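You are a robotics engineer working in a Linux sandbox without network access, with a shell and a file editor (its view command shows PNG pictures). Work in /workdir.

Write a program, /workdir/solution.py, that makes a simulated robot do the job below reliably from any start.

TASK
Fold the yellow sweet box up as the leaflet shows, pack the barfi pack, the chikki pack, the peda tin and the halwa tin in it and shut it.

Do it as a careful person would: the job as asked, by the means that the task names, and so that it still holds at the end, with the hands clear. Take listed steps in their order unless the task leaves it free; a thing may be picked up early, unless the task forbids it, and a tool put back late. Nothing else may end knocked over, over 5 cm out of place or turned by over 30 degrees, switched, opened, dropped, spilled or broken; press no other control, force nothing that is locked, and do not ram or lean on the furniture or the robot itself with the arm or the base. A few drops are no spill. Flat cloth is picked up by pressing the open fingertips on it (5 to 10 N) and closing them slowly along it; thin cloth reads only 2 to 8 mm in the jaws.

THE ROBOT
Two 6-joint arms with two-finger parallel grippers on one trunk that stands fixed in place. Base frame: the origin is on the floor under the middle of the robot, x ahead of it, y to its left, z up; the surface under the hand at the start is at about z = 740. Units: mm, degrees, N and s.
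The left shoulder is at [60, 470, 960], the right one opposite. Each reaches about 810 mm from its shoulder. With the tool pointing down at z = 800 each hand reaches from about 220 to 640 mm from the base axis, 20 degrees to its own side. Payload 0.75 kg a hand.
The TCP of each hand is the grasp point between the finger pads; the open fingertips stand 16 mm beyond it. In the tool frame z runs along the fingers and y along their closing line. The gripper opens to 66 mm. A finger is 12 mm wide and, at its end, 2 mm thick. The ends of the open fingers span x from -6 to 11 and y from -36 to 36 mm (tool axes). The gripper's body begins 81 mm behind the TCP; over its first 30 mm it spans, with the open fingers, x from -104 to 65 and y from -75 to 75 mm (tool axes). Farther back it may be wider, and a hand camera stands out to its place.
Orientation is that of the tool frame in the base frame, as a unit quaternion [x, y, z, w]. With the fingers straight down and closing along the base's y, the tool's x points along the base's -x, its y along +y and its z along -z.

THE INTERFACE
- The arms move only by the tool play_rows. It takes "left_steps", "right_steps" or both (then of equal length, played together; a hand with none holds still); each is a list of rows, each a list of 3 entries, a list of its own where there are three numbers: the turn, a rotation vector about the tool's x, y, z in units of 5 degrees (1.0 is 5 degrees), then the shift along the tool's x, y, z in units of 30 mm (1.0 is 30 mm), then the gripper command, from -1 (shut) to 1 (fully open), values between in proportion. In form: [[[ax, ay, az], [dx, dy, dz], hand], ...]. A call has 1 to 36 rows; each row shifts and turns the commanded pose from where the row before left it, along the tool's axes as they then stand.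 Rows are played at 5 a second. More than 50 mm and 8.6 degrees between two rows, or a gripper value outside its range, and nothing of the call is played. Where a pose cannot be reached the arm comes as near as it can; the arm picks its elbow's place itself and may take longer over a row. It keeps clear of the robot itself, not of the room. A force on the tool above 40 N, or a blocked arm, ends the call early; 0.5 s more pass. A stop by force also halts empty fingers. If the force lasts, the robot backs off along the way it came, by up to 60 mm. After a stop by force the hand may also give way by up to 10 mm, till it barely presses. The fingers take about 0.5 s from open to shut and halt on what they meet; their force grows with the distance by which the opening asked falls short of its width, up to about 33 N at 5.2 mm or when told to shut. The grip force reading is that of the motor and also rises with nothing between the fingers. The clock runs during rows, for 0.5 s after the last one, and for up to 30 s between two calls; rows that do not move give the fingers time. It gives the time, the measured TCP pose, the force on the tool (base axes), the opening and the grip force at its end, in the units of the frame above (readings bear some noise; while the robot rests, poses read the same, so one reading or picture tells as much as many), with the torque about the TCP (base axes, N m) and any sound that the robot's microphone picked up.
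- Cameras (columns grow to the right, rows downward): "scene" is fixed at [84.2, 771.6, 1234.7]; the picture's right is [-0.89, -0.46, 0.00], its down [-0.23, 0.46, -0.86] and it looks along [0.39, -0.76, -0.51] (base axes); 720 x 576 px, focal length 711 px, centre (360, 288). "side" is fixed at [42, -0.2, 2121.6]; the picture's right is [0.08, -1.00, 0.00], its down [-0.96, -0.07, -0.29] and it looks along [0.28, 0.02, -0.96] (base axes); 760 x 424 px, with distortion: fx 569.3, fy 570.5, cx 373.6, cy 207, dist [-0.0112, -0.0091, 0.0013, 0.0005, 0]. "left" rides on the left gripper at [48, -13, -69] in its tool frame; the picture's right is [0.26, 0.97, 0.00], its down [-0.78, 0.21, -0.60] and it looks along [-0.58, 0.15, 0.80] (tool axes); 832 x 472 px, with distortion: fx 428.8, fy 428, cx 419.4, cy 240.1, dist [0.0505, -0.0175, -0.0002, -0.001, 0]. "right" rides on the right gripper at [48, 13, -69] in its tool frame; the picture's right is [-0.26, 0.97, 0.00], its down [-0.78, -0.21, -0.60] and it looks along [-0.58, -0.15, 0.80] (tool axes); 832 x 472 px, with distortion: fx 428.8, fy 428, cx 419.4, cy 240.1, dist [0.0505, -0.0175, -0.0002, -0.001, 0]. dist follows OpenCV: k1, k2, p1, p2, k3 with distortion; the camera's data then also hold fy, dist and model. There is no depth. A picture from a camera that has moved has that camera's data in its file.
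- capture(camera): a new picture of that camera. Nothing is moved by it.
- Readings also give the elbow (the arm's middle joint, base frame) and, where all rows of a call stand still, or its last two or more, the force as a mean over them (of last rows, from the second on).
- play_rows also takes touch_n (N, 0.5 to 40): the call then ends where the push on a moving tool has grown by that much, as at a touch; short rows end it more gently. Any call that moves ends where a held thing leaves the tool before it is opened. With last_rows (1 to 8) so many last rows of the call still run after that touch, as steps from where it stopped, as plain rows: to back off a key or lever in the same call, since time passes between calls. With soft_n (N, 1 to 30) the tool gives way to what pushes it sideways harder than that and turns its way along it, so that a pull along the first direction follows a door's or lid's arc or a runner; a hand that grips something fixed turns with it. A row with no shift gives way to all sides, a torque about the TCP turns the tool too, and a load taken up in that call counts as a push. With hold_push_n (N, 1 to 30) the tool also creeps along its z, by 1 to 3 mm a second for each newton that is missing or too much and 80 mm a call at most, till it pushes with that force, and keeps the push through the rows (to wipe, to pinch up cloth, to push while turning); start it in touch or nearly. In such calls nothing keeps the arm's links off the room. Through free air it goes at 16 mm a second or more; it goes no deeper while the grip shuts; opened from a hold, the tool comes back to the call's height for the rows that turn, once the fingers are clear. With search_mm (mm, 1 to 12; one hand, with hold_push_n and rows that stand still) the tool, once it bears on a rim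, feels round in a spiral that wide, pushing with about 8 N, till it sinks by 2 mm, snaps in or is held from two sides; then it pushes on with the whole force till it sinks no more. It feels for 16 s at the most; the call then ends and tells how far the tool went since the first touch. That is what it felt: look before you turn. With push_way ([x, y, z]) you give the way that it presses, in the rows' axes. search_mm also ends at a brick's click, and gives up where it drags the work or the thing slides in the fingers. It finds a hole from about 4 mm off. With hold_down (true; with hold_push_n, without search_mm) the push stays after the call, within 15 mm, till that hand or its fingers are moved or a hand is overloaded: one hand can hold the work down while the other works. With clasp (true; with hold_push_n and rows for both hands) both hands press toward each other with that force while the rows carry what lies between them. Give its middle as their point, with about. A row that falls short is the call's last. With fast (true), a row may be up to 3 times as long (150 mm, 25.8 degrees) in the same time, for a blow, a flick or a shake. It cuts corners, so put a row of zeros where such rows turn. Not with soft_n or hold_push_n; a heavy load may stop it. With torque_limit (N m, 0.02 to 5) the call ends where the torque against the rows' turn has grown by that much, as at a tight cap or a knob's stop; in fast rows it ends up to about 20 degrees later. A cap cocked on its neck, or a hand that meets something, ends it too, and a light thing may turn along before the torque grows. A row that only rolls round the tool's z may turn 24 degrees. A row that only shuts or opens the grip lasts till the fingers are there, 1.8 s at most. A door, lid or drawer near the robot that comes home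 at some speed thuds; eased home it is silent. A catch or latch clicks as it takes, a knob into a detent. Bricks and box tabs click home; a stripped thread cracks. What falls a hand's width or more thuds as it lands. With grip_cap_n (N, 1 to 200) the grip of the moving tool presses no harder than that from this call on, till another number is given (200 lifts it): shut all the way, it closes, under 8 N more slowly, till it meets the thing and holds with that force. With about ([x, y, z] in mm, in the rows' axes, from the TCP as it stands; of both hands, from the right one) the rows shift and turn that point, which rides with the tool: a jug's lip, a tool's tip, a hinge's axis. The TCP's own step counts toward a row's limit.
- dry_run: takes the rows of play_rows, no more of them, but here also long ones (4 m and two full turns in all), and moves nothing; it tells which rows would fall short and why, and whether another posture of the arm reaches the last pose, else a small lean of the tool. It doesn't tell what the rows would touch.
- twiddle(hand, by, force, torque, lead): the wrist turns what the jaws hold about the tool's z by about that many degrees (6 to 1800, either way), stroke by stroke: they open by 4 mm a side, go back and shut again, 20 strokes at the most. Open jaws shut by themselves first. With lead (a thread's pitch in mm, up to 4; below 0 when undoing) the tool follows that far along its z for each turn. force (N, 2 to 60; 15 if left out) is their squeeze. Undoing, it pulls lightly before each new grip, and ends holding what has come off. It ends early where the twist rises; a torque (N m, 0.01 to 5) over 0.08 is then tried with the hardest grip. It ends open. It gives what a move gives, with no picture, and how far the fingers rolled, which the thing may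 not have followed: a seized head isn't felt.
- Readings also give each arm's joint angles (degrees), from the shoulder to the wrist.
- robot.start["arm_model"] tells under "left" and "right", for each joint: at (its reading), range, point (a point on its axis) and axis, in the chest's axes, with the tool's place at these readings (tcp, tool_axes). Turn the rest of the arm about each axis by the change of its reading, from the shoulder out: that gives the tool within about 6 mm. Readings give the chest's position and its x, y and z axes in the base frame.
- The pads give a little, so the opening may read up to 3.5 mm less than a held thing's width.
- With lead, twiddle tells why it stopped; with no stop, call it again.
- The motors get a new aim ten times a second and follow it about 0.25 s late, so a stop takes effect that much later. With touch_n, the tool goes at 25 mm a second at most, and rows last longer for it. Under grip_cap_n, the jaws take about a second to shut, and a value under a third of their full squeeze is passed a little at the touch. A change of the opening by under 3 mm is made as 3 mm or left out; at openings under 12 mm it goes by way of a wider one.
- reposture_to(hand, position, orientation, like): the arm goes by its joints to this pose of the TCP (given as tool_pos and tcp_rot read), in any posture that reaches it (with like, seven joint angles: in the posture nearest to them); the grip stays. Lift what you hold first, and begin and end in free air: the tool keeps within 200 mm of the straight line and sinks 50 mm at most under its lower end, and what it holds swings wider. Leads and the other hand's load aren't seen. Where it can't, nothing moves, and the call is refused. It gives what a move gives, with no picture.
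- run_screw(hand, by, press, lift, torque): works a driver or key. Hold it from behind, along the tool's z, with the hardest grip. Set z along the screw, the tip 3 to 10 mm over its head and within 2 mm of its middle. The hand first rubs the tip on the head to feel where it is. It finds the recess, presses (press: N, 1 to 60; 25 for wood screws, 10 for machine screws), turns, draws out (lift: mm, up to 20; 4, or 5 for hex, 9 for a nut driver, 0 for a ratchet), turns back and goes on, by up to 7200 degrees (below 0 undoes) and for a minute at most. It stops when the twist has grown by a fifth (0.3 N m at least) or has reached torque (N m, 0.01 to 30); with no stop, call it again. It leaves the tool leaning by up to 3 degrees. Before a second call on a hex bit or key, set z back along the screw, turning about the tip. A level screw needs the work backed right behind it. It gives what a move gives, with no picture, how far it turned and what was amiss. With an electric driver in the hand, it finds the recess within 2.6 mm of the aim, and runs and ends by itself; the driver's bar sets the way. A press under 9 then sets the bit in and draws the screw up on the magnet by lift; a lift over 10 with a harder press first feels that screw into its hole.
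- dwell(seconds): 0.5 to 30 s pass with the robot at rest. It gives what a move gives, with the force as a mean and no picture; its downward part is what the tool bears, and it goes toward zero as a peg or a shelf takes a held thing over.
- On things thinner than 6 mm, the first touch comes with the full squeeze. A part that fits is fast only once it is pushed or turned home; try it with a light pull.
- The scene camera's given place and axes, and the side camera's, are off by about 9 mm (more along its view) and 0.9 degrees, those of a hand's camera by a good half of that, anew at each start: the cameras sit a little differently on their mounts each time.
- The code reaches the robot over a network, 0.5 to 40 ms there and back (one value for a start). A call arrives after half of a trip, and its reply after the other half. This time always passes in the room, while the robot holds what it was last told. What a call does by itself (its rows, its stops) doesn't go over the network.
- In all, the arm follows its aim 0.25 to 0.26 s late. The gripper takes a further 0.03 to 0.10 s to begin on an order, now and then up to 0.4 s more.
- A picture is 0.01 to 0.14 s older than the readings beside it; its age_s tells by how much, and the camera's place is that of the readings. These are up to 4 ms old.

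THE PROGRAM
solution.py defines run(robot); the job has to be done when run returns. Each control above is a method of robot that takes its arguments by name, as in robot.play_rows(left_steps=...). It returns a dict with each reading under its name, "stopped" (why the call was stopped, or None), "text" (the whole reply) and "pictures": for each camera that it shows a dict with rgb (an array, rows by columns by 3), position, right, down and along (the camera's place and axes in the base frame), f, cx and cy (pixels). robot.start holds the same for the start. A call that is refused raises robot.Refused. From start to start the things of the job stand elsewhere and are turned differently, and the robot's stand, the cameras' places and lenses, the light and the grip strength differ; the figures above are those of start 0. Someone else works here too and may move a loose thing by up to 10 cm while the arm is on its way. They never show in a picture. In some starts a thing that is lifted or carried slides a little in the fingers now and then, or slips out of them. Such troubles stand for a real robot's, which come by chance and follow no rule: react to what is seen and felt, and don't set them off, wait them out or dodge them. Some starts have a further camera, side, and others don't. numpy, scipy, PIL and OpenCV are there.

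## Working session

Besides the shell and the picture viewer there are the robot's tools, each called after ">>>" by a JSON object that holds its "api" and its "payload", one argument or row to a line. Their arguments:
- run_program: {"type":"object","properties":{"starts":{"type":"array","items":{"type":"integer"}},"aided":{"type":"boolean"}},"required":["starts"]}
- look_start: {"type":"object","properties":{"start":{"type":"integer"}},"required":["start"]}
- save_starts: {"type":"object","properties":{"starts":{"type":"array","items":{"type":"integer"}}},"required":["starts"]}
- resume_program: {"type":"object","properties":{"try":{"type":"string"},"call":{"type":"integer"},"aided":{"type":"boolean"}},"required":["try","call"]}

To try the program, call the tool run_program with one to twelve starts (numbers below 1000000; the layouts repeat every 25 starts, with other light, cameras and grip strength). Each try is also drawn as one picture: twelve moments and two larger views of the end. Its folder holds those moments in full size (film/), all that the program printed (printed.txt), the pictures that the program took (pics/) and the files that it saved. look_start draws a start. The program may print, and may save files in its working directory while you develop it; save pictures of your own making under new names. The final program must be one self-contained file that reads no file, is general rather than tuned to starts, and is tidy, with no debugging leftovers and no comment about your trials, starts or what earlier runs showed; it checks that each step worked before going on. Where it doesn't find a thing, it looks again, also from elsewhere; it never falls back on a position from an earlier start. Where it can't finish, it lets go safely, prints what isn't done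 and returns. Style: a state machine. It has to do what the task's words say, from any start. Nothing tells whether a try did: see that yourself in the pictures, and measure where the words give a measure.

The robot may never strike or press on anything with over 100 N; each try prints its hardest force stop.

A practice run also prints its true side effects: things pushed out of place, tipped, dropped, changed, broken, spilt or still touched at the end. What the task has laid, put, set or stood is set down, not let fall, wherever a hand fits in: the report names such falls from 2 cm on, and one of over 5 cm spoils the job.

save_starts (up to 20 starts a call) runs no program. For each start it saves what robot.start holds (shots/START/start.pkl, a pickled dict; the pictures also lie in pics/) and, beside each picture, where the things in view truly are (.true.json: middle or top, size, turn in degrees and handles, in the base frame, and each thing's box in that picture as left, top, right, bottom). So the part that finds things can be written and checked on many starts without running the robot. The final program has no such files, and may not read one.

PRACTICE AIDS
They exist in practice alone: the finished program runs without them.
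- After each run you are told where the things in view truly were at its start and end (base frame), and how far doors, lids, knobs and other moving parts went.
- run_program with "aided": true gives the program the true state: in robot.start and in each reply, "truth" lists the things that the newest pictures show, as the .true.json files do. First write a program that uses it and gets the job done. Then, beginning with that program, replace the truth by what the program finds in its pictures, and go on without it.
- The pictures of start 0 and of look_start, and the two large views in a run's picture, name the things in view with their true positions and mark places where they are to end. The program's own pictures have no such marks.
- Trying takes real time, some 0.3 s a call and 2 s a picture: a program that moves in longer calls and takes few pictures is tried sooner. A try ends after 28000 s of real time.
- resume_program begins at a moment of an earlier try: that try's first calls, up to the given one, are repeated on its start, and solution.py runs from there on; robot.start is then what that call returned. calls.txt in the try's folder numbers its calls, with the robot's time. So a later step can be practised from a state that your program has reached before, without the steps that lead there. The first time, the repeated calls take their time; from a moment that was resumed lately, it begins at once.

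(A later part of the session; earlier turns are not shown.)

```bash
cd /workdir; cat src/g_hands.py src/h_porter.py
```

```text
# ---------------------------------------------------------------- handwork

class Crease:
    """A crease that lies on the table, and the hand's spots for turning the flap beyond it."""

    def __init__(self, frame, point, out, length):
        self.frame, self.length = frame, length
        self.point, self.out = np.array([*point, 0.0]), np.array([*out, 0.0])
        self.slant, self.facing = 0, 0

    def poses(self, slants):
        """Slants along the crease, with either facing that closes the fingers across it."""
        return [(slant, facing) for slant in slants for facing in ((270, 90) if self.out[0] else (180, 0))]

    def posed(self, pose):
        self.slant, self.facing = pose
        return self

    def tool(self, lean):
        frame = self.frame
        slant = (0, self.slant) if self.out[0] else (self.slant, 0)
        return rot(frame.axes @ np.cross(UP, self.out) * frame.lid_side * lean) @ frame.tool(*slant, self.facing)

    def along(self, angle):
        return cos(angle) * self.out + sin(angle) * UP

    def pinch(self, turn, span, opening, height, force=0.0):
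        """The inner fingertip on the card short of the crease, the outer one 'span' from it, turned up about it."""
        inner = self.point - (62 - self.length) * self.out + height * UP
        return Spot(self.frame.place(inner + span / 2 * self.along(turn)), self.tool(-turn), opening, (0, 0, -force))

    def behind(self, angle, radius, lean, opening=66.0, press=0.0, drive=0.0, deeper=0.0):
        """The outer fingertip behind the flap at that angle, pressing towards the crease and driving it on."""
        frame, tool = self.frame, self.tool(lean)
        radial, normal = self.along(angle), self.along(angle + 90)
        finger = frame.place(self.point + 1.5 * UP + radius * radial - 1.5 * normal) + deeper * tool[:, 2]
        across = tool[:, 1] * np.sign(tool[:, 1] @ frame.axes @ self.out)
        return Spot(finger - opening / 2 * across, tool, opening, frame.axes @ (drive * normal - press * radial))


class Hands:
    """What the two hands do to the box. 'front' is the hand on the front wall's side, 'back' the other."""

    def __init__(self, rig, frame):
        self.rig, self.frame, self.angles = rig, frame, dict.fromkeys(CREASES, 0.0)
        self.front, self.back = ("right", "left") if frame.lid_side > 0 else ("left", "right")

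    def end(self, hand):
        return 1 if hand == self.back else -1

    def surface(self):
        return surface(self.frame, self.angles)

    def headroom(self):
        """The height at which the fingertips pass over the box."""
        return max(85.0, self.surface()[:, 2].max() - TABLE + 30)

    def approach(self, hand, spot):
        """Over the box to above the spot, and down to it."""
        rig, height = self.rig, self.headroom()
        rig.rise([hand], height)
        rig.travel({hand: spot.but(UP * max(0.0, TABLE + height - spot.tip[2]), push=(0, 0, 0))})
        if spot.tip[2] < TABLE + height:
            rig.go(hand, spot, free=True)

    def let_go(self, hands):
        """From wherever the hands have stopped: stop pushing, open the fingers a little and draw back along them."""
        spots = {hand: self.rig.actual(hand) for hand in hands}
        paths = {}
        for hand, spot in spots.items():
            spot.opening = min(66.0, spot.opening + 16)
            if spot.tip[2] < TABLE + self.headroom():
                paths[hand] = [spot, spot.but(4 * UP), spot.but(45 * UP - 25 * spot.tool[:, 2])]
        if paths:
            self.rig.move(paths, 12, grip_cap_n=200)

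    def hold(self, hand, x, y, leans=(28, 34, 22, 40)):
        """Press the card down on the table with the shut fingers, leaning out of the other hand's way."""
        rig, end = self.rig, self.end(hand)
        poses = [(0, end * lean, facing) for lean in leans for facing in (180 + 90 * end, 180 - 90 * end)]
        pose = rig.choose(hand, lambda pose: [self.frame.spot((x, y, z), pose) for z in (3, 85)], poses, [])
        self.approach(hand, self.frame.spot((x, y, 13), pose))
        rig.go(hand, self.frame.spot((x, y, 3), pose), self.frame.spot((x, y, 3), pose, push=(0, 0, -17)), step=5)

    def drag(self, goal):
        """Slide the blank to the goal with the fingertips of both hands."""
        rig, start = self.rig, self.frame
        holds = {self.back: ((0, 190), (0, 12, 90)), self.front: ((0, -20), (0, -15, 270))}

        def spot(frame, hand, height, push=(0, 0, 0)):
            return frame.spot((*holds[hand][0], height), holds[hand][1]).but(push=push)

        rig.rise(HANDS, self.headroom())
        rig.travel({hand: spot(start, hand, self.headroom()) for hand in HANDS})
        rig.move({hand: [spot(start, hand, 13)] for hand in HANDS}, free=True)
        rig.move({hand: [spot(start, hand, 3), spot(start, hand, 3, -9 * UP)] for hand in HANDS}, 5)
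        paths = {}
        for hand in HANDS:
            height = rig.actual(hand).tip[2] - TABLE
            way = spot(goal, hand, 0).tip - spot(start, hand, 0).tip
            push = 3.5 * way / max(np.linalg.norm(way), 1.0) - 5 * UP
            paths[hand] = [spot(start.towards(goal, part), hand, height, push) for part in (0, 0.25, 0.5, 0.75, 1)]
        rig.move(paths, 8)
        rig.move({hand: [rig.actual(hand).but(UP * z, opening=0) for z in (0, 15, 85)] for hand in HANDS}, 15)

    def slide(self, goal):
        """Take the box by its finished front wall and slide it to the goal."""
        rig, hand, start = self.rig, self.front, self.frame

        def spot(frame, pose, z, opening):
            return frame.spot((0, -68.2, z), pose, opening)

        pose = rig.choose(hand, lambda pose: [spot(frame, pose, z, 40) for frame in (start, goal) for z in (32, 85)],
                          [(lean, 0, facing) for lean in (0, -10, -20) for facing in (180, 0)])
        self.approach(hand, spot(start, pose, 32, 40))
        rig.go(hand, spot(start, pose, 32, 0), spot(start, pose, 32, 0), grip_cap_n=12)
        rig.go(hand, spot(goal, pose, 32, 0), step=10)
        rig.go(hand, spot(goal, pose, 32, 40), spot(goal, pose, 32, 40), spot(goal, pose, 85, 40), grip_cap_n=200)

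    def prise(self, hand, crease):
        """Raise a flat flap: pinch its edge against the card beside the crease and turn the hand."""
        rig, arm = self.rig, self.rig.arms[hand]
        inside, tilt, top, force = 62 - crease.length, 3.0, 45.0, 21.0
        crease.posed(rig.choose(hand, lambda pose: [crease.posed(pose).pinch(turn, 66, 66, 3) for turn in (-6, 8, 20, 32, top)],
                                crease.poses((0, -5, 5, -10, 10, -15, 15, -20, 20))))
        self.approach(hand, crease.pinch(-tilt, 66, 66, 14))
        rig.go(hand, crease.pinch(-tilt, 66, 66, 3), crease.pinch(-tilt, 66, 66, 3, force), step=5)
        height = rig.actual(hand).tip[2] - TABLE + 2.2
        rig.go(hand, crease.pinch(-tilt, 66, 44, height, force), grip_cap_n=10)
        steps, q = [], arm.aim
        for turn in np.r_[1.5, 4.5, np.arange(9.5, top + tilt, 7)] - tilt:
            span = inside * cos(turn) + np.sqrt(crease.length ** 2 - (inside * sin(turn)) ** 2)
            spot = crease.pinch(turn, span + 4 * max(0, 1 - (turn + tilt) / 15), 44, height, force)
            q = arm.joints_for(spot.tip, spot.tool, q)
            steps.append((q, spot.opening, spot.push))
        rig.play({hand: steps})
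        rig.go(hand, crease.pinch(turn, span, 44, height, 8), crease.pinch(turn, 66, 66, height + 2),
               crease.pinch(turn, 66, 66, height + 12), crease.pinch(turn / 2, 66, 66, height + 35),
               crease.pinch(0, 66, 66, height + 70), grip_cap_n=200)

    def push_up(self, hand, crease, angle, slants, radius):
        """Get a finger behind a flap that stands at that angle, and push it upright."""
        rig, length = self.rig, crease.length
        depth = min(length * sin(angle) - 1, 22)
        crease.posed(rig.choose(hand, lambda pose: [crease.posed(pose).behind(min(angle, 45), length + 8, 8, deeper=depth),
                                                    crease.behind(90, radius, 5, 40), crease.behind(135, radius, 15, 40)],
                                crease.poses(slants)))
        if angle > 45:
            self.approach(hand, crease.behind(angle - 14, length, 8, deeper=14))
            rig.go(hand, crease.behind(max(70, angle), radius, 5, 50, drive=2), step=8)
            return
        self.approach(hand, crease.behind(angle, length + 9, 8, deeper=depth - 7))
        rig.go(hand, crease.behind(angle, length + 8, 8, deeper=depth).but(push=-2 * UP), step=8)
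        rig.go(hand, crease.behind(angle, length, 8, press=6, deeper=depth),
               crease.behind(angle + 10, length, 8, press=6, drive=2, deeper=depth),
               crease.behind(max(40, angle + 12), length, 8, press=6, drive=4, deeper=depth + 2),
               crease.behind(max(55, angle + 14), length, 8, press=3, drive=4, deeper=depth + 4),
               crease.behind(max(70, angle + 16), radius, 5, 50, drive=4), step=8)

    def fold(self, hand, crease, angle, to, slants, seconds, drive):
        """Push a flap over to the angle 'to' and keep it there, so that the crease sets."""
        rig, radius = self.rig, crease.length - 14
        self.push_up(hand, crease, angle, slants, radius)
        rig.go(hand, *[crease.behind(a, radius, 5 if a < 130 else 15, 40 if a < 140 else 20, drive=4 if a < 130 else drive)
                       for a in (*np.arange(95, to, 20), to)], step=8)
        rig.wait(seconds)
        away = crease.behind(0.45 * to, radius + 8, 8, 48)
        rig.go(hand, *[crease.behind(a, radius + 2, 12, 30) for a in np.arange(to - 25, 100, -25)],
               crease.behind(0.5 * to + 10, radius + 4, 8, 48), away, away.but(45 * UP), step=12)

    def brace(self, hand, side):
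        """Take a side by its faces, and keep it upright and the box down."""
        rig, end = self.rig, self.end(hand)

        def spot(pose, x, z, opening, force=0):
            return self.frame.spot((side * x, end * (12 + 0.5 * z), z), pose, opening, (0, 0, -force))

        poses = [(side * 9, end * lean, facing) for lean in (28, 34, 22) for facing in (180 + 90 * end, 180 - 90 * end)]
        pose = rig.choose(hand, lambda pose: [spot(pose, 93, 85, 56), spot(pose, 88, 26, 56)], poses, [])
        self.approach(hand, spot(pose, 93, 70, 56))
        rig.go(hand, spot(pose, 86, 26, 56), spot(pose, 83, 26, 0), spot(pose, 83, 26, 0), spot(pose, 86, 26, 0, 12), step=12)

    def fold_ear(self, side, end):
        """Brace the side, sweep its ear round and pinch it flat against the side."""
        rig = self.rig
        hand = self.back if end > 0 else self.front

        def spot(pose, x, y, opening, z=26):
            return self.frame.spot((side * (x + opening / 2), end * y, z), pose, opening)

        self.brace(other(hand), side)
        poses = [(lean_x, end * lean_y, facing) for lean_y in (10, 16, 22, 28, 34) for lean_x in (0, -side * 8) for facing in (270, 90)]
        pose = rig.choose(hand, lambda pose: [spot(pose, 125, 90, 0), spot(pose, 108, 108, 0), spot(pose, 42, 60, 64),
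                                              spot(pose, 77, 36, 12)], poses)
        self.approach(hand, spot(pose, 125, 90, 0))
        rig.go(hand, spot(pose, 105, 102, 0), spot(pose, 80, 107, 24), spot(pose, 58, 100, 48), spot(pose, 44, 82, 62),
               spot(pose, 42, 60, 64), spot(pose, 46, 38, 58), spot(pose, 66, 36, 32), spot(pose, 77, 36, 12), step=8)
        rig.go(hand, spot(pose, 52, 42, 56), spot(pose, 44, 50, 64), spot(pose, 44, 50, 64, 80), spot(pose, 10, 100, 64, 95), step=12)
        braced = rig.aimed(other(hand)).but(push=(0, 0, 0))
        rig.go(other(hand), braced, braced.but(opening=50), braced.but(-70 * braced.tool[:, 2], 50))

    def roll(self):
        """With one finger, push the front wall up and the inner wall over the ears; then pinch both walls together."""
        rig, hand = self.rig, self.front
        way = [(-190, 4, 36, 0, 0, -2), (-176, 3, 36, 0, 4, -1), (-163, 26, 36, 0, 3.5, 1), (-140, 55, 36, 0, 4, 0),
               (-118, 62, 36, 0, 4, -2), (-97, 72, 34, 10, 3.5, -3), (-77, 75, 32, 28, 2.5, -4), (-58, 72, 30, 44, 1.5, -4),
               (-49, 59, 28, 50, 0, -6), (-45, 44, 16, 43, 1, -5), (-44, 29, 6, 32, 2, -6), (-49, 17, 0, 26, 1, -7),
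               (-55, 12, 0, 19, 0, -5), (-62, 10, 0, 12, 0, -3)]       # the finger's y and z, lean, opening, push along y and z

        def path(slant):
            return [self.frame.spot((28, y - opening / 2 * cos(lean), z - opening / 2 * sin(lean)), (slant, -lean, 180), opening, (0, *push))
                    for y, z, lean, opening, *push in way]

        self.hold(self.back, 0, 50, (34, 28))
        spots = path(rig.choose(hand, path, (6, 0, 12)))
        self.approach(hand, spots[0].but(8 * UP, push=(0, 0, 0)))
        rig.go(hand, *spots, step=7)
        rig.go(hand, spots[-1].but(opening=0, push=-4 * UP), grip_cap_n=12)

    def seat(self):
        """While the front hand pinches the wall, press on its top with the other till the tabs click."""
        rig, hand = self.rig, self.back

        def spot(pose, z, force=0):
            return self.frame.spot((-58, -69, z), pose, 0, (0, 0, -force))

        poses = [(-lean_x, lean_y, facing) for lean_x in (15, 22, 28) for lean_y in (15, 25, 32) for facing in (270, 90, 225, 45)]
        pose = rig.choose(hand, lambda pose: [spot(pose, 55), spot(pose, 85)], poses)
        rig.rise([hand], 75)
        rig.travel({hand: spot(pose, 78).but(self.frame.axes @ (-10, 50, 0))})
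        rig.go(hand, spot(pose, 72), free=True)
        rig.go(self.front, rig.aimed(self.front).but(push=-8 * UP))
        rig.go(hand, spot(pose, 58), spot(pose, 57, 3), step=5)
        for force in (12, 20, 24, 27, 30, 33):
            rig.go(hand, spot(pose, 56, force), step=6)
            rig.wait(1)
            if rig.clicks:
                break
        rig.go(hand, spot(pose, 58), spot(pose, 80), spot(pose, 90).but(self.frame.axes @ (0, 80, 0)))
        pinch = rig.aimed(self.front).but(push=(0, 0, 0))
        rig.go(self.front, pinch.but(opening=60), pinch.but(70 * UP, 60), grip_cap_n=200)

    def raise_lid(self):
        """Hold the base down, take the lid by its near wing and stand it upright with the back wall."""
        rig, frame, hand, wing = self.rig, self.frame, self.back, self.angles["near wing"]
        crease, start = Crease(frame, (-77.1, 185), (-1, 0), 42.5), self.angles["back"]

        def spot(pose, back, opening):
            turn, shift = folded({"back": back})["lid"]
            return Spot(frame.place(turn @ (crease.point + 1.5 * UP + 17 * crease.along(wing)) + shift),
                        frame.axes @ turn @ frame.axes.T @ crease.posed(pose).tool(90 - wing), opening)

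        self.hold(self.front, 25, -15, (28, 22))
        pose = rig.choose(hand, lambda pose: [spot(pose, back, 0) for back in (0, 20, 40, 60, 85)], [(42, 90), (42, 270)])
        first, last = spot(pose, start, 36), spot(pose, 85, 40)
        self.approach(hand, first.but(-55 * first.tool[:, 2]))
        rig.go(hand, first, first.but(opening=0), first.but(opening=0), step=10, grip_cap_n=12)
        rig.go(hand, *[spot(pose, back, 0) for back in np.linspace(start, 85, 7)[1:]], step=10)
        rig.wait(6)
        rig.go(hand, last, last, Spot(last.tip + 50 * UP, spot(pose, 55, 40).tool, 40), grip_cap_n=200)

    def shut(self):
        """The back hand brings the lid over; the front hand steadies the box, tucks the flap in and presses the lid flush."""
        rig, frame, front, back = self.rig, self.frame, self.front, self.back
        wall, lid, flap = (self.angles[name] for name in ("back", "lid", "flap"))

        def on_lid(wall, lid, radius):
            turn, shift = folded({"back": wall, "lid": lid})["lid"]
            return turn @ (0, 122.6 + radius, 0) + shift, turn[:, 1], turn[:, 2]

        def behind(pose, wall, lid, radius, press, drive, lean=35):
            """The foremost finger behind the lid; with a radius beyond its end, hooked that far over it."""
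            point, along, inwards = on_lid(wall, lid, min(radius, 134.5))
            over = max(radius - 134.5, 0)
            tip = point + over * np.array([0, -sin(lean), -cos(lean)]) + (35 + 0.45 * over) * np.array([0, cos(lean), -sin(lean)])
            return frame.spot(tip, (pose[0], lean, pose[1]), 66, press * along + drive * inwards)

        def astride(pose, lid, down=3, forward=2):
            """One finger on the lid, the other behind the back wall."""
            top, rear = on_lid(90, lid, 45)[0], np.array([0, 73.1, 36])
            lean = np.degrees(np.arctan2(top[2] - rear[2], rear[1] - top[1]))
            return frame.spot((top + rear) / 2, (pose[0], lean, pose[1]), np.linalg.norm(top - rear), (0, -forward, -down))

        def on_flap(lid, flap, drive=0, off=0, radius=30):
            turn, shift = folded({"back": 90, "lid": lid, "flap": flap})["flap"]
            return frame.spot(turn @ (0, 255.6 + radius, -1 - off) + shift, (0, -48, 180), 0, drive * turn[:, 2])

        def on_wall(y, z, force=0, lean=48, opening=0):
            return frame.spot((0, y, z), (0, -lean, 180), opening, (0, 0, -force))

        def path(pose):
            way = [(wall, lid, 159.5, -1, 0), (wall + 10, lid + 3, 159.5, -1.5, 1), (max(62, wall + 12), max(6, lid + 4), 149.5, -1, 1.5),
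                   (86, max(10, lid + 5), 110, 0, 1.5), (90, max(25, lid + 6), 85, 0, 2), (90, max(40, lid + 7), 56, 0, 2.5, 42),
                   (90, max(48, lid + 8), 48, 0, 3, 46)]
            return [behind(pose, *stage) for stage in way]

        self.approach(front, on_wall(-61, 64))
        rig.go(front, on_wall(-61, 55), on_wall(-61, 54.5, 10), step=5)
        pose = rig.choose(back, lambda pose: path(pose) + [astride(pose, 63), astride(pose, 90)],
                          [(lean, facing) for lean in (0, 10, 20, -10) for facing in (180, 0)])
        self.approach(back, path(pose)[0].but(frame.axes @ (0, 14, 0), push=(0, 0, 0)))
        rig.go(back, *path(pose), step=7)
        rig.go(front, on_wall(-66, 60), on_wall(-115, 66), on_flap(63, flap, 0, 35))
        rig.go(back, astride(pose, 63), step=6)
        rig.go(front, on_flap(63, flap), on_flap(63, max(80, flap), 2), on_flap(63, 95, 4), on_flap(63, 106, 5), step=5)
        rig.move({back: [astride(pose, 71, 4), astride(pose, 79, 5)], front: [on_flap(71, 103, 5), on_flap(79, 101, 4, radius=20)]}, 3)
        rig.go(front, on_flap(79, 101, 0, 20, 20), on_wall(-100, 105, 0, 30), on_wall(-62, 100, 0, 3, 18))
        rig.move({back: [astride(pose, 84, 6)], front: [on_wall(-61, 68, 0, 3, 18)]}, 4)
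        rig.move({back: [astride(pose, 88, 4)], front: [on_wall(-60, 54, 14, 3, 18)]}, 3)
        rig.wait(8)
        rig.go(back, astride(pose, 88, 0, 0), astride(pose, 88, 0, 0).but(frame.axes @ (0, 8, 25), 66), step=4)
        rig.go(front, on_wall(-60, 56, 0, 3, 18), on_wall(-75, 90, 0, 3, 18), step=6)


class Porter:
    """Takes the sweets from place to place."""

    def __init__(self, hands, sweets):
        self.hands, self.rig, self.sweets = hands, hands.rig, sweets

    def obstacles(self, sweet):
        """Points of all that stands up from the table, but for that sweet."""
        box = self.hands.surface()
        return np.vstack([box[box[:, 2] > TABLE + 6]] + [each.surface() for each in self.sweets if each is not sweet] + [[0, 0, 0]])

    @staticmethod
    def grasp(sweet, pose, place, yaw, lift=0.0, opening=66.0):
        tool = rot_z(yaw) @ attitude(*pose)
        return Spot(np.r_[place, TABLE + lift + sweet.height / 2] + (sweet.height / 2 - 6) * tool[:, 2], tool, opening)

    def plan(self, sweet, goals, leans):
        """A hand's pose on the sweet, its heading, and the goal (place and heading) to which it can be taken so; or None."""
        def spots(choice):
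            pose, yaw, goal = choice
            start, end = self.grasp(sweet, pose, sweet.place, yaw, 170), self.grasp(sweet, pose, *goal, 170)
            return [self.grasp(sweet, pose, sweet.place, yaw, lift) for lift in (0, 40, 90)] + [
                self.grasp(sweet, pose, *goal, 70, sweet.width)] + [start.towards(end, part) for part in np.linspace(0, 1, 9)]

        yaws = range(0, 360, 30) if sweet.round else (sweet.yaw, sweet.yaw + 180)
        choices = [((along, across, facing), yaw, (place, yaw if turned is None else turned)) for along, across in leans
                   for place, turned in goals for yaw in sorted(yaws, key=lambda yaw: abs(wrap(yaw - (turned or 0))))
                   for facing in (180, 0)]
        return self.rig.choose(hand_for(sweet.place), spots, choices, [self.obstacles(sweet)], 0.0)

    def route(self, sweet, start, end):
        """Spots along which the held sweet goes from above its start to above its end, no higher than it must."""
        obstacles, count = self.obstacles(sweet), start.rows_to(end, 25.0) + 1
        spots, lifts = [start.towards(end, part) for part in np.linspace(0, 1, count)], []
        for spot in spots:
            near = np.linalg.norm(obstacles[:, :2] - spot.tip[:2], axis=1) < sweet.radius + 22
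            lift = np.max(obstacles[near, 2] - TABLE + 10, initial=18)
            while spot.but(lift * UP, sweet.width).distance(obstacles) < 10:
                lift += 8
            lifts.append(lift)
        return [spot.but(max(lifts[:k + 2]) * UP) for k, spot in enumerate(spots)]

    def carry(self, sweet, plan, floor):
        """Picks the sweet up and sets it down at the plan's goal, on a floor of that height."""
        rig, hand, (pose, yaw, goal) = self.rig, hand_for(sweet.place), plan
        arm = rig.arms[hand]
        start, end = self.grasp(sweet, pose, sweet.place, yaw, 0, 0), self.grasp(sweet, pose, *goal, floor, 0)
        self.hands.approach(hand, start.but(opening=66))
        if rig.actual(hand).tip[2] > start.tip[2] + 7:
            raise Stopped("the fingers came down on something")
        rig.go(hand, start, start, grip_cap_n=12)
        if not self.holds(hand, sweet):
            raise Stopped("the fingers missed the " + sweet.name)
        end = end.but(UP * (rig.actual(hand).tip[2] - start.tip[2]))
        sweet.held_by = hand
        rig.go(hand, *self.route(sweet, start, end), step=25, free=True)
        if not self.holds(hand, sweet):
            raise Stopped("the " + sweet.name + " slipped out")
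        sweet.place, sweet.yaw = goal[0], sweet.yaw + goal[1] - yaw
        rig.go(hand, end.but(14 * UP), step=12, free=True)
        rig.go(hand, end, end.but(push=-2.5 * UP), step=4)
        self.release(sweet, end)

    def holds(self, hand, sweet):
        return sweet.width - 9 < self.rig.arms[hand].width < sweet.width + 9

    def release(self, sweet, spot):
        hand, sweet.held_by = sweet.held_by, None
        opened = spot.but(opening=self.rig.arms[hand].width + 8)
        self.rig.go(hand, opened, opened, opened.but(UP * (TABLE + 75 - spot.tip[2])), step=10, grip_cap_n=200)

    def set_down(self, sweet):
        """After a stop: lowers the sweet where it is, if it is still in the fingers, until it rests on something."""
        rig, hand = self.rig, sweet.held_by
        spot = rig.actual(hand).but(opening=0)
        sweet.place = spot.tip[:2]
        while self.holds(hand, sweet) and rig.actual(hand).tip[2] < spot.tip[2] + 4 and spot.tip[2] > TABLE + 3:
            spot = spot.but(-UP * min(8.0, spot.tip[2] - TABLE - 2))
            rig.go(hand, spot, step=4)
        self.release(sweet, rig.actual(hand))

    def draw_in(self, sweet):
        """Slides a sweet that is too far off for a grasp towards the shoulder, with the shut fingers on its top."""
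        rig, hand = self.rig, hand_for(sweet.place)
        top = np.r_[sweet.place, TABLE + sweet.height]
        way = (shoulder(hand) - top) * (1, 1, 0)
        way /= np.linalg.norm(way)
        bearing = np.degrees(np.arctan2(way[1], way[0]))

        def spot(pose, drawn, lift, push=(0, 0, 0)):
            return Spot(top + drawn * way + lift * UP, rot_z(bearing) @ attitude(*pose), 0, push)

        pose = rig.choose(hand, lambda pose: [spot(pose, 0, 0), spot(pose, 0, 65), spot(pose, 90, 0)],
                          [(lean, 0, facing) for lean in (20, 30, 40, 50) for facing in (0, 90, 270)], [self.obstacles(sweet)])
        self.hands.approach(hand, spot(pose, 0, 10))
        rig.go(hand, spot(pose, 0, 0), spot(pose, 0, 0, -4 * UP), spot(pose, 90, 0, -4 * UP), spot(pose, 90, 15), step=6)
        sweet.place = sweet.place + 90 * way[:2]


def hand_for(place):
    return "left" if place[1] > 0 else "right"
```

```bash
cd /workdir; cat src/i_job.py; cat dev/x4.py dev/mock.py dev/mk.sh
```

```text
# ---------------------------------------------------------------- the job

WORK_X = 400.0
FOR_WALLS, FOR_LID, FOR_PACKING = -25.0, -60.0, 35.0        # where along the table the box is worked on
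SIDES = {"near": -1, "far": 1}
BERTHS = ((35, -17, 0), (-36, -17, 0), (30, 37, 90), (-30, 37, 90))     # x, y and heading of each sweet in the box


class Job:
    """The states of the job. Each one does one thing, looks at what came of it and returns the state to go on with."""

    def __init__(self, robot):
        self.rig = Rig(robot)
        self.eyes = Eyes(self.rig)
        self.sweets = list_sweets()
        self.hands = self.porter = None
        self.state = self.find_blank
        self.tries, self.doubts, self.fold_to = Counter(), {}, {}

    def work(self):
        stopped = False
        while self.state:
            try:
                if stopped:
                    self.recover()
                    stopped = False
                self.state = self.state()
            except Stopped:
                stopped = True

    def attempt(self, what, limit):
        self.tries[what] += 1
        if self.tries[what] > limit:
            raise Trouble("could not " + what)

    def recover(self):
        self.attempt("move the arms freely", 40)
        self.let_go()
        if self.porter:
            self.look()

    def let_go(self):
        for sweet in self.sweets:
            if sweet.held_by:
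                self.porter.set_down(sweet)
        if self.hands:
            self.hands.let_go(HANDS)

    def stand_aside(self, hands):
        self.rig.rise(hands, 190)
        self.rig.travel({hand: Spot((380, -370 * SIGN[hand], TABLE + 230), DOWN, 66) for hand in hands})

    # ------------------------------------------------------------ looking

    def expect(self, name, angle, doubt):
        """Notes what the next move should make of a crease, and returns its angle so far."""
        before, self.hands.angles[name], self.doubts[name] = self.hands.angles[name], angle, doubt
        return before

    def look(self):
        """Looks at the box from both ends and from the side, and finds its place and the angles of its creases."""
        hands, eyes = self.hands, self.eyes
        lengthwise = hands.frame.local(hands.surface())[:, 1]
        targets = {hands.front: min(lengthwise.min() + 130, 20), hands.back: max(lengthwise.max() - 130, -20)}
        self.rig.rise(HANDS, hands.headroom() + 15)
        self.rig.travel({hand: eyes.spot(hand, hands.frame.place((0, y, 20)), -90 * SIGN[hand], 38, 340) for hand, y in targets.items()})
        fit = self.fit([eyes.take(name) for name in (*HANDS, "scene")])
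        if fit.agreement < 0.6:
            self.attempt("make out the box", 6)
            self.stand_aside(HANDS)
            fit = max(fit, self.fit([eyes.take(name) for name in (*HANDS, "scene")]), key=lambda fit: fit.agreement)
        hands.frame, hands.angles = fit.box()
        self.doubts = {}

    def fit(self, views):
        fits = []
        for frame_doubt, least in (((8, 8, 4), 2.0), ((45, 45, 15), 2.0), ((20, 20, 8), 20.0)):
            frame = max(fits, key=lambda fit: fit.agreement).box()[0] if fits else self.hands.frame
            fits.append(Fit(views, frame, self.hands.angles, frame_doubt, {name: self.doubts.get(name, least) for name in CREASES}))
            fits[-1].search()
            if fits[-1].refine().agreement > 0.85:
                break
        return max(fits, key=lambda fit: fit.agreement)

    def in_box(self, place):
        return bool(np.all(np.abs(self.hands.frame.local(np.r_[place, 0])[:2]) < (68, 56))) and self.hands.angles["front"] > 60

    def peer(self, sweet, place, distance):
        """What a hand's camera finds of the sweet when it looks at that place."""
        hand, inside = hand_for(sweet.place if sweet.place is not None and abs(place[1]) < 130 else place), self.in_box(place)
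        target = np.r_[place, TABLE + 12]
        away = shoulder(hand) - target
        bearing = np.degrees(np.arctan2(away[1], away[0]))
        sights = [(bearing + turn, slope, distance + more) for slope in ((12, 20) if inside else (35, 20, 50))
                  for more in (0, 60) for turn in (0, 30, -30, 60, -60, 90, -90, 120, -120)]
        sight = self.rig.choose(hand, lambda sight: [self.eyes.spot(hand, target, *sight)], sights,
                                [self.porter.obstacles(None), self.rig.aimed(other(hand)).points()])
        self.hands.approach(hand, self.eyes.spot(hand, target, *sight))
        return sweet.finds(self.eyes.take(hand), CARD * inside)

    def likely_places(self, sweet):
        if sweet.place is not None:
            yield sweet.place, 200
        self.stand_aside(HANDS)
        for miss, pose in sweet.finds(self.eyes.take("scene"))[:2]:
            if miss < 12:
                yield pose[:2], 200
        yield self.hands.frame.origin[:2], 260
        for y, x in itertools.product((380, -380, 150, -150), (340, 560)):
            yield np.array([x, y], float), 330

    def locate(self, sweet):
        """Finds the sweet from close by: where it was, else where the fixed camera shows it, else anywhere on the table."""
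        for place, distance in self.likely_places(sweet):
            for _ in range(3):
                finds = self.peer(sweet, place, distance)
                if not finds or finds[0][0] > 9:
                    break
                miss, pose = finds[0]
                if miss < (6 if self.in_box(place) else 3) and np.linalg.norm(pose[:2] - place) < 30:
                    sweet.place, sweet.yaw, sweet.packed = pose[:2], pose[2], self.in_box(pose[:2])
                    return
                place, distance = pose[:2], 200
        raise Trouble("could not find the " + sweet.name)

    # ------------------------------------------------------------ keeping the place of work in order

    def station(self, y):
        return Frame(WORK_X, y * self.hands.frame.lid_side, 0.0, self.hands.frame.lid_side)

    def in_the_way(self, sweet, place):
        """Whether a sweet at that place would be met by the box, or by the fingers that work along its edges."""
        hands, walls = self.hands, self.station(FOR_WALLS)
        zones = [(surface(self.station(FOR_PACKING), {"front": 90, "top": 90, "inner": 90}), 22)]
        if hands.angles["front"] < 60:
            zones += [(surface(walls, {}), 38)] + [(surface(hands.frame.towards(walls, part), {}), 4) for part in np.linspace(0.1, 0.9, 9)]
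        return any(np.linalg.norm(points[:, :2] - place, axis=1).min() < sweet.radius + margin for points, margin in zones)

    def put_by(self, sweet):
        """Takes the sweet to a free place beside the work that is easy to reach."""
        side = np.sign(sweet.place[1])
        places = [np.array([x, side * y]) for x in range(350, 560, 25) for y in range(290, 420, 20)]
        places = [place for place in places if not self.in_the_way(sweet, place) and not self.in_the_way(sweet, place - (0, 10 * side))
                  and all(np.linalg.norm(place - each.place) > 100 for each in self.sweets if each is not sweet)]
        places.sort(key=lambda place: np.linalg.norm(place - sweet.place))
        leans = [(0, 0)] + [(along, across) for lean in (8, 16, 24, 32) for along in (lean, -lean) for across in (0, 6, -6)]
        plan = self.porter.plan(sweet, [(place, None) for place in places[:1]], leans)
        if plan:
            self.porter.carry(sweet, plan, 0.0)
        else:
            self.porter.draw_in(sweet)

    def settled(self, y):
        """True if the box stands at that station with no sweet in its way; else does one thing about it."""
        hands, goal = self.hands, self.station(y)
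        for sweet in self.sweets:
            if not sweet.packed and self.in_the_way(sweet, sweet.place) and self.tries["clear the " + sweet.name] < 4:
                self.attempt("clear the " + sweet.name, 4)
                self.locate(sweet)
                if self.in_the_way(sweet, sweet.place):
                    self.put_by(sweet)
                    self.locate(sweet)
                self.look()
                return False
        if np.all(np.abs(hands.frame.origin - goal.origin) < (15, 25, 1)) and abs(hands.frame.yaw) < 7:
            return True
        self.attempt("bring the box to its place of work", 14)
        (hands.slide if hands.angles["front"] > 80 else hands.drag)(goal)
        hands.frame = goal
        self.look()
        return False

    def prised(self, hand, names, point, out, length):
        """True if these creases stand open enough for a finger to get behind the flap; else prises it up."""
        if sum(self.hands.angles[name] for name in names) > 12:
            return True
        self.attempt("prise up the " + names[0], 6)
        for name in names:
            self.expect(name, 24 / len(names), 12)
        self.hands.prise(hand, Crease(self.hands.frame, point, out, length))
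        self.look()
        return False

    def fold(self, hand, name, crease, rest, first_to, *how):
        """Folds a flap over so that it comes to rest at about the angle 'rest'; further than before, if it fell short."""
        self.attempt("fold the " + name, 5)
        angle = self.expect(name, rest, 30)
        to = min(self.fold_to[name] + 1.3 * (rest - angle), 172) if name in self.fold_to and angle > 45 else first_to
        self.fold_to[name] = to
        self.hands.fold(hand, crease, angle, to, *how)

    # ------------------------------------------------------------ states

    def find_blank(self):
        self.attempt("find the flat box", 4)
        self.stand_aside(HANDS)
        views, fits = [self.eyes.take("scene", (0.01, 0.01))], []
        if self.tries["find the flat box"] > 2:
            self.rig.travel({hand: self.eyes.spot(hand, np.array([WORK_X, 0, TABLE]), -90 * SIGN[hand], 38, 420) for hand in HANDS})
            views = [self.eyes.take(hand, (8, 3)) for hand in HANDS]
        for lid_side in (1, -1):
            guesses = [Fit(views, Frame(WORK_X, 0, yaw, lid_side), {}, (70, 70, 25), {}) for yaw in (-60, 0, 60)]
            fits.append(min(guesses, key=Fit.search).refine())
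        best = max(fits, key=lambda fit: fit.agreement)
        if best.agreement < 0.65:
            return self.find_blank
        self.hands = Hands(self.rig, best.box()[0])
        return self.calibrate

    def calibrate(self):
        """Pictures of the flat blank from many sides tell how far the arms and cameras are off their readings."""
        rig, eyes, frame, sightings = self.rig, self.eyes, self.hands.frame, []
        for hand in HANDS:
            for spot in eyes.survey(hand, frame, 14):
                rig.travel({hand: spot})
                seen = sighting(eyes.take(hand, (15, 4)), frame)
                if seen:
                    sightings.append((hand, rig.arms[hand].q, *seen))
            self.stand_aside([hand])
        view = eyes.take("scene", (0.01, 0.01))
        check = Fit([view], frame, {}, (40, 40, 15), {})
        check.search()
        moved = np.linalg.norm(check.refine().box()[0].origin - frame.origin) > 4 and self.tries["find the flat box"] < 3
        if moved or min(sum(seen[0] == hand for seen in sightings) for hand in HANDS) < 8:
            return self.find_blank
        self.hands.frame = eyes.calibrate(sightings, frame, view)
        self.porter = Porter(self.hands, self.sweets)
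        return self.find_sweets

    def find_sweets(self):
        view = self.eyes.take("scene")
        for sweet in self.sweets:
            sweet.place = next((pose[:2] for miss, pose in sweet.finds(view) if miss < 12), None)
        for sweet in self.sweets:
            self.locate(sweet)
        self.look()
        return self.fold_sides

    def fold_sides(self):
        hands = self.hands
        if not (self.settled(FOR_WALLS) and all(self.prised(hands.front, [name + " side"], (81.6 * side, -45), (side, 0), 51)
                                                for name, side in SIDES.items())):
            return self.fold_sides
        low = {name + " side": side for name, side in SIDES.items() if hands.angles[name + " side"] < 80}
        if not low:
            return self.fold_ears
        hands.hold(hands.back, 0, 45)
        for name, side in low.items():
            self.fold(hands.front, name, Crease(hands.frame, (81.6 * side, -25), (side, 0), 51), 88, 150, (-10, -15, -20, -25), 8, 9)
        self.look()
        return self.fold_sides

    def fold_ears(self):
        for side, end in (("far", "front"), ("near", "front"), ("near", "back"), ("far", "back")):
            name = "%s %s ear" % (side, end)
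            if self.hands.angles[name] < 55:
                if self.settled(FOR_WALLS):
                    self.attempt("fold the " + name, 4)
                    self.expect(name, 86, 36)
                    self.hands.fold_ear(SIDES[side], 1 if end == "back" else -1)
                    self.look()
                return self.fold_ears
        return self.roll_front

    def roll_front(self):
        hands = self.hands
        if hands.angles["front"] > 82 and hands.angles["top"] + hands.angles["inner"] > 150 and (
                self.rig.clicks or self.tries["lock the front wall"] > 2):
            return self.fold_wings
        if self.settled(FOR_WALLS) and self.prised(hands.front, ["inner", "top"], (0, -125.5), (0, -1), 51.5):
            self.attempt("lock the front wall", 4)
            for name in ("front", "top", "inner"):
                self.expect(name, 90, 30)
            self.rig.clicks = 0
            hands.roll()
            hands.seat()
            self.look()
        return self.roll_front

    def fold_wings(self):
        hands = self.hands
        low = {name + " wing": side for name, side in SIDES.items() if hands.angles[name + " wing"] < 89}
        if not low and hands.angles["flap"] > 48:
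            return self.raise_lid
        if (self.settled(FOR_LID) and all(self.prised(hands.back, [name], (77.1 * side, 204), (side, 0), 42.5) for name, side in low.items())
                and self.prised(hands.back, ["flap"], (0, 255.6), (0, 1), 42.2)):
            hands.hold(hands.front, 0, 140, (28, 22, 34))
            for name, side in low.items():
                self.fold(hands.back, name, Crease(hands.frame, (77.1 * side, 208), (side, 0), 42.5), 95, 153, (10, 15, 20, 25), 8, 5)
            if hands.angles["flap"] <= 48:
                self.fold(hands.back, "flap", Crease(hands.frame, (0, 255.6), (0, 1), 42.2), 58, 112, (0, -8, 8, -16, 16), 3, 4)
            self.look()
        return self.fold_wings

    def raise_lid(self):
        if self.hands.angles["back"] > 18:
            return self.pack
        if self.settled(FOR_PACKING):
            self.attempt("raise the lid", 4)
            try:
                self.hands.raise_lid()
            finally:
                self.expect("back", 30, 15)
                self.expect("lid", 2, 6)
            self.look()
        return self.raise_lid

    def pack(self):
        for sweet, (x, y, turn) in zip(self.sweets, BERTHS):
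            if not sweet.packed:
                self.locate(sweet)
                if not sweet.packed:
                    self.attempt("pack the " + sweet.name, 7)
                    frame = self.hands.frame
                    plan = self.porter.plan(sweet, [(frame.place((x, y, 0))[:2], frame.yaw + turn)],
                                            [(along, 0) for along in (0, 8, -8, 16, -16)])
                    if plan:
                        self.porter.carry(sweet, plan, CARD)
                    else:
                        self.put_by(sweet)
                    self.look()
                return self.pack
        return self.shut

    def shut(self):
        angles = self.hands.angles
        if angles["back"] > 82 and angles["lid"] > 84:
            return None
        if self.settled(FOR_PACKING):
            self.attempt("shut the lid", 4)
            try:
                self.hands.shut()
            finally:
                for name in ("back", "lid", "flap"):
                    self.expect(name, 90, 30)
            self.rig.wait(5)
            self.look()
        return self.shut


def run(robot):
    job = Job(robot)
    try:
        job.work()
    except (Trouble, robot.Refused) as trouble:
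        print("Stopped in the step '%s': %s." % (job.state.__name__.replace("_", " "), trouble))
        print("Not packed: %s. The box is not shut." % (", ".join(sweet.name for sweet in job.sweets if not sweet.packed) or "nothing"))
        try:
            job.let_go()
            job.stand_aside(HANDS)
        except (Stopped, robot.Refused):
            print("The hands could not be taken clear.")
    else:
        print("The box is folded, packed and shut.")


# ================================================================ DEV ONLY
import pickle, sys, os, io, time, traceback
np.set_printoptions(precision=1, suppress=True, linewidth=220)
def mock(): return 'MOCK' in globals()
TN={'front':'front wall','top':'wall top','inner':'inner wall','back':'back wall','lid':'lid','flap':'lid flap'}
def truth_name(n,ls):
    if n in TN: return TN[n]
    side,part=n.split(' ',1); return ('right ' if (side=='far')==(ls>0) else 'left ')+part.replace('wing','lid wing')
AB=lambda n:''.join(w[0] for w in n.split()) if ' ' in n else n[:2]
class Proxy:
    def __init__(s,robot): s.r=robot; s.start=robot.start; s.Refused=robot.Refused; s.n=0; s.T={}; s.fresh=set(); s.take(robot.start); s.pics=[]
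    def take(s,r):
        for t in r.get('truth',[]):
            n=t['name'].replace('yellow sweet box','').strip() or 'box'; s.T[n]=t; s.fresh.add(n)
    def __getattr__(s,name):
        def call(**k):
            r=getattr(s.r,name)(**k); s.n+=1; s.take(r)
            extra=[l for l in r.get('text','').split('\n') if l and not l.startswith(('left_','right_','time_s','chest','truth','stops so far','left joints','right joints'))] if name!='capture' else []
            fr=[f.name for f in traceback.extract_stack()[-9:-1] if f.name not in ('play','move','go','run','work','call','note')][-3:]
            if not mock():
                if extra: print(s.n,fr[-1],'>>',' | '.join(e[:110] for e in extra))
                with open('log.txt','a') as f: f.write('%d %s %s %s\n'%(s.n,name[:4],'.'.join(fr),' '.join('%s F%s w%.0f g%.0f'%(h[0],np.round(r[h+'_wrist_force']).astype(int),r[h+'_width'],r[h+'_gripper_force']) for h in HANDS) if name!='capture' else k))
            return r
        return call
_play=Rig.play
def play(s,steps,free=False,**o):
    d=zmin=mg=xmin=lf=bx=1e9
    for i in range(max(len(p) for p in steps.values())):
        T={}
        for h,a in s.arms.items():
            q,op,_=steps[h][min(i,len(steps[h])-1)] if h in steps else (a.aim,a.opening,0)
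            T[h]=Spot(*a.tip(q),op); mg=min(mg,joint_room(q))
        for h,g in (HANDS,HANDS[::-1]):
            X=T[h].points(); d=min(d,T[g].distance(X)); zmin=min(zmin,X[48:,2].min()-TABLE); xmin=min(xmin,X[:,0].min())
            Y=X[np.abs(X[:,1])<300]
            if len(Y): lf=min(lf,LEAFLET-(Y@(1,0,-.55)+.55*TABLE).max())
    if d<8 or zmin<8 or mg<0 or xmin<172 or lf<0: print('  !call %d hands %.0f table %.0f margin %.0f x %.0f leaflet %.0f'%(s.robot.n+1,d,zmin,mg,xmin,lf),*[f.name for f in traceback.extract_stack()[-6:-1] if f.name not in ('move','go')][-3:])
    try: _play(s,steps,free and not mock(),**o)
    finally:
        if mock():
            for h in steps: s.arms[h].q=s.arms[h].aim.copy()
        else:
            with open('log.txt','a') as f: f.write('      '+' '.join('%s e%s'%(h[0],((s.actual(h).tip-Spot(*s.arms[h].tip(steps[h][-1][0]),0).tip)@(JOB.hands.frame.axes if JOB.hands else np.eye(3))).round(1)) for h in steps)+'\n')
Rig.play=play
def snapshot(job):
    rig=job.rig
    return dict(arms={h:dict(a.__dict__) for h,a in rig.arms.items()},clicks=rig.clicks,eyes={k:v for k,v in job.eyes.__dict__.items() if k!='rig'},
        frame=job.hands and (*job.hands.frame.origin[:2],job.hands.frame.yaw,job.hands.frame.lid_side),angles=job.hands and dict(job.hands.angles),porter=bool(job.porter),
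        sweets=[(w.place,w.yaw,w.packed) for w in job.sweets],tries=dict(job.tries),doubts=dict(job.doubts),fold_to=dict(job.fold_to),state=job.state.__name__,n=rig.robot.n,T=rig.robot.T)
def restore(job,d):
    for h in HANDS: job.rig.arms[h].__dict__.update(d['arms'][h])
    job.rig.clicks=d['clicks']; job.eyes.__dict__.update(d['eyes']); job.rig.robot.n=d['n']; job.rig.robot.T=dict(d['T'],**job.rig.robot.T)
    if d['frame']: job.hands=Hands(job.rig,Frame(*d['frame'])); job.hands.angles=d['angles']
    if d['porter']: job.porter=Porter(job.hands,job.sweets)
    for w,x in zip(job.sweets,d['sweets']): w.place,w.yaw,w.packed=x
    job.tries=Counter(d['tries']); job.doubts=d['doubts']; job.fold_to=d['fold_to']; job.state=getattr(job,d['state'])
def true_frame(T,ls):
    b=T['box']; return Frame(b['centre'][0],b['centre'][1],b['yaw'] if ls>0 else wrap(b['yaw']+180),ls)
class Done(Exception): pass
class Dev(Job):
    shown={}
    def __setattr__(s,k,v):
        s.__dict__[k]=v
        if k=='state' and v and 'fold_to' in s.__dict__ and not mock():
            pickle.dump(snapshot(s),open('st%03d.pkl'%s.rig.robot.n,'wb'))
            if v.__name__!=s.shown.get('state'): s.shown['state']=v.__name__; print(s.rig.robot.n,'==',v.__name__,'t=%.0f'%s.rig.reply['time_s'])
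        if k=='state' and v and v.__name__==globals().get('UNTIL'): raise Done
    def fit(s,views):
        h=s.hands; before=dict(frame=(*h.frame.origin[:2],h.frame.yaw,h.frame.lid_side),angles=dict(h.angles),doubts=dict(s.doubts))
        fit=Job.fit(s,views); f,a=fit.box(); R=s.rig.robot; T=R.T; out=[]
        pickle.dump(dict(before,views=[v.raw for v in views],T=T,fresh=R.fresh),open('look%03d.pkl'%R.n,'wb'))
        for n in CREASES:
            t=T.get(truth_name(n,f.lid_side),{}).get('now') if truth_name(n,f.lid_side) in R.fresh else None
            if abs(a[n]-s.shown.get(n,0))>3 or (t is not None and abs(a[n]-t)>3 and abs(a[n]-t-s.shown.get(n+'e',0))>2):
                s.shown[n]=a[n]; out.append('%s=%.0f'%(AB(n),a[n])+('' if t is None else '(%.0f)'%t)); s.shown[n+'e']=0 if t is None else a[n]-t
        e=''
        if 'box' in T: g=true_frame(T,f.lid_side); e='e%.1f,%.1f,%.1f'%(*(f.origin-g.origin)[:2],f.yaw-g.yaw)+(' tilt%d'%T['box']['tilt'] if T['box']['tilt'] else '')
        print(R.n,'look %.2f [%.0f %.0f %.0f]'%(fit.agreement,*f.origin[:2],f.yaw),e,*out); R.fresh=set(); return fit
    def peer(s,sweet,place,distance):
        F=Job.peer(s,sweet,place,distance); t=s.rig.robot.T.get(sweet.name)
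        pickle.dump(dict(view=LAST[0],name=sweet.name,T=s.rig.robot.T),open('peer%03d.pkl'%s.rig.robot.n,'wb'))
        print(s.rig.robot.n,'peer',sweet.name[:5],place.round(),*['%.1f:%s'%(m,x.round()) for m,x in F[:2]],*(['e',F[0][1][:2]-t['centre'][:2],'' if sweet.round else round(wrap(2*(F[0][1][2]-t['yaw']))/2),'z',t['centre'][2]-740,'t',t['tilt']] if F and t else []))
        return F
    def find_sweets(s):
        if not mock():
            m=np.linalg.norm(s.eyes.misses,axis=1); print('calibrated',len(m),'rms %.1f max %.1f'%(np.sqrt((m**2).mean()),m.max()))
        return Job.find_sweets(s)
LAST=[None]
_view=Eyes.view
def view(s,name,picture,doubt):
    v=_view(s,name,picture,doubt); p=dict(picture,rgb=cv2.imencode('.png',picture['rgb'])[1]); v.raw=LAST[0]=(p,v.position,v.axes,doubt,np.packbits(v.hidden)); return v
Eyes.view=view
class Mocked(Job):
    def fit(s,views):
        class F:
            agreement=1
            def box(_): return s.hands.frame,s.hands.angles
        s.rig.clicks=1; return F()
    def peer(s,sweet,place,distance):
        sweet.finds=lambda *a:[(0,np.r_[sweet.place,sweet.yaw])]; return Job.peer(s,sweet,place,distance)
    def find_blank(s):
        s.stand_aside(HANDS); T=s.rig.robot.T; s.hands=Hands(s.rig,true_frame(T,1 if abs(T['box']['yaw'])<90 else -1)); s.eyes.take=lambda *a:None
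        for w in s.sweets: w.place,w.yaw=np.array(T[w.name]['centre'][:2]),T[w.name]['yaw']
        for h in HANDS:
            for spot in s.eyes.survey(h,s.hands.frame,14): s.rig.travel({h:spot})
            s.stand_aside([h])
        s.porter=Porter(s.hands,s.sweets); s.porter.holds=lambda *a:True; s.porter.release=lambda w,spot,r=s.porter.release:(setattr(s.rig.arms[w.held_by],'width',w.width),r(w,spot))
        for w in s.sweets: s.locate(w)
        s.look(); return s.fold_sides
    def put_by(s,w): a=w.place; Job.put_by(s,w); print('pick put_by',w.name,a,w.place)
def run(robot):
    global JOB
    JOB=job=(Mocked if mock() else Dev)(Proxy(robot))
    if 'RESUME' in globals() and not mock(): restore(job,pickle.load(open(RESUME,'rb')))
    if 'prepare' in globals(): prepare(job)
    try: job.work(); print('DONE',job.rig.robot.n,'t=%.0f'%job.rig.reply['time_s'],{k:v for k,v in job.tries.items() if v>1})
    except Done: print('until',job.rig.robot.n)
    except Trouble as t: print('! TROUBLE',t); job.let_go(); job.stand_aside(HANDS)
"""Offline stand-in that only follows rows; used to check reach and clearance before a real try."""
import sys, pickle, json, glob, numpy as np, os
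from scipy.spatial.transform import Rotation as Rot
class Mock:
    class Refused(Exception): pass
    def __init__(s,st,G):
        s.G=G; s.start=pickle.load(open(f'/workdir/shots/{st}/start.pkl','rb')); T={}
        for f in glob.glob(f'/workdir/shots/{st}/pics/*.true.json'):
            for t in json.load(open(f))['things']: T[t['name']]=t
        s.start['truth']=list(T.values()); s.r=dict(s.start)
        s.cmd={h:(np.array(s.r[h+'_tool_pos']),Rot.from_quat(s.r[h+'_tcp_rot']).as_matrix()) for h in('left','right')}
    def play_rows(s,left_steps=None,right_steps=None,**kw):
        s.r=dict(s.r,text='',truth=[],stopped=None)
        for h,rows in (('left',left_steps),('right',right_steps)):
            p,R=s.cmd[h]
            for a,d,g in rows or []:
                if np.linalg.norm(a)*5>8.6 and not (np.linalg.norm(a[:2])<1e-3) or np.linalg.norm(d)*30>50: print('ROW TOO LONG',h,a,d)
                p=p+R@np.array(d)*30; R=R@Rot.from_rotvec(np.radians(a)*5).as_matrix(); s.r[h+'_width']=33*(g+1)
            s.cmd[h]=p,R; q=s.G['inverse'](h,p-199.7*R[:,2],R)
            s.r[h+'_tool_pos']=p; s.r[h+'_tcp_rot']=Rot.from_matrix(R).as_quat(); s.r[h+'_joint angles']=np.insert(q,2,0)
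        return s.r
    def reposture_to(s,**k): return s.r
    def dwell(s,seconds): return s.r
    def capture(s,camera): return {'truth':[],'pictures':{}}
if __name__=='__main__':
    os.chdir('/tmp'); G={}; exec(open('/workdir/solution.py').read(),G); G['MOCK']=True; G['run'](Mock(int(sys.argv[1]),G))
#!/bin/sh
# mk.sh "python lines to append"  -> dev build
cd /workdir && (cat src/*.py dev/x4.py; printf '%s\n' "$1") > solution.py && python3 -m py_compile solution.py
```

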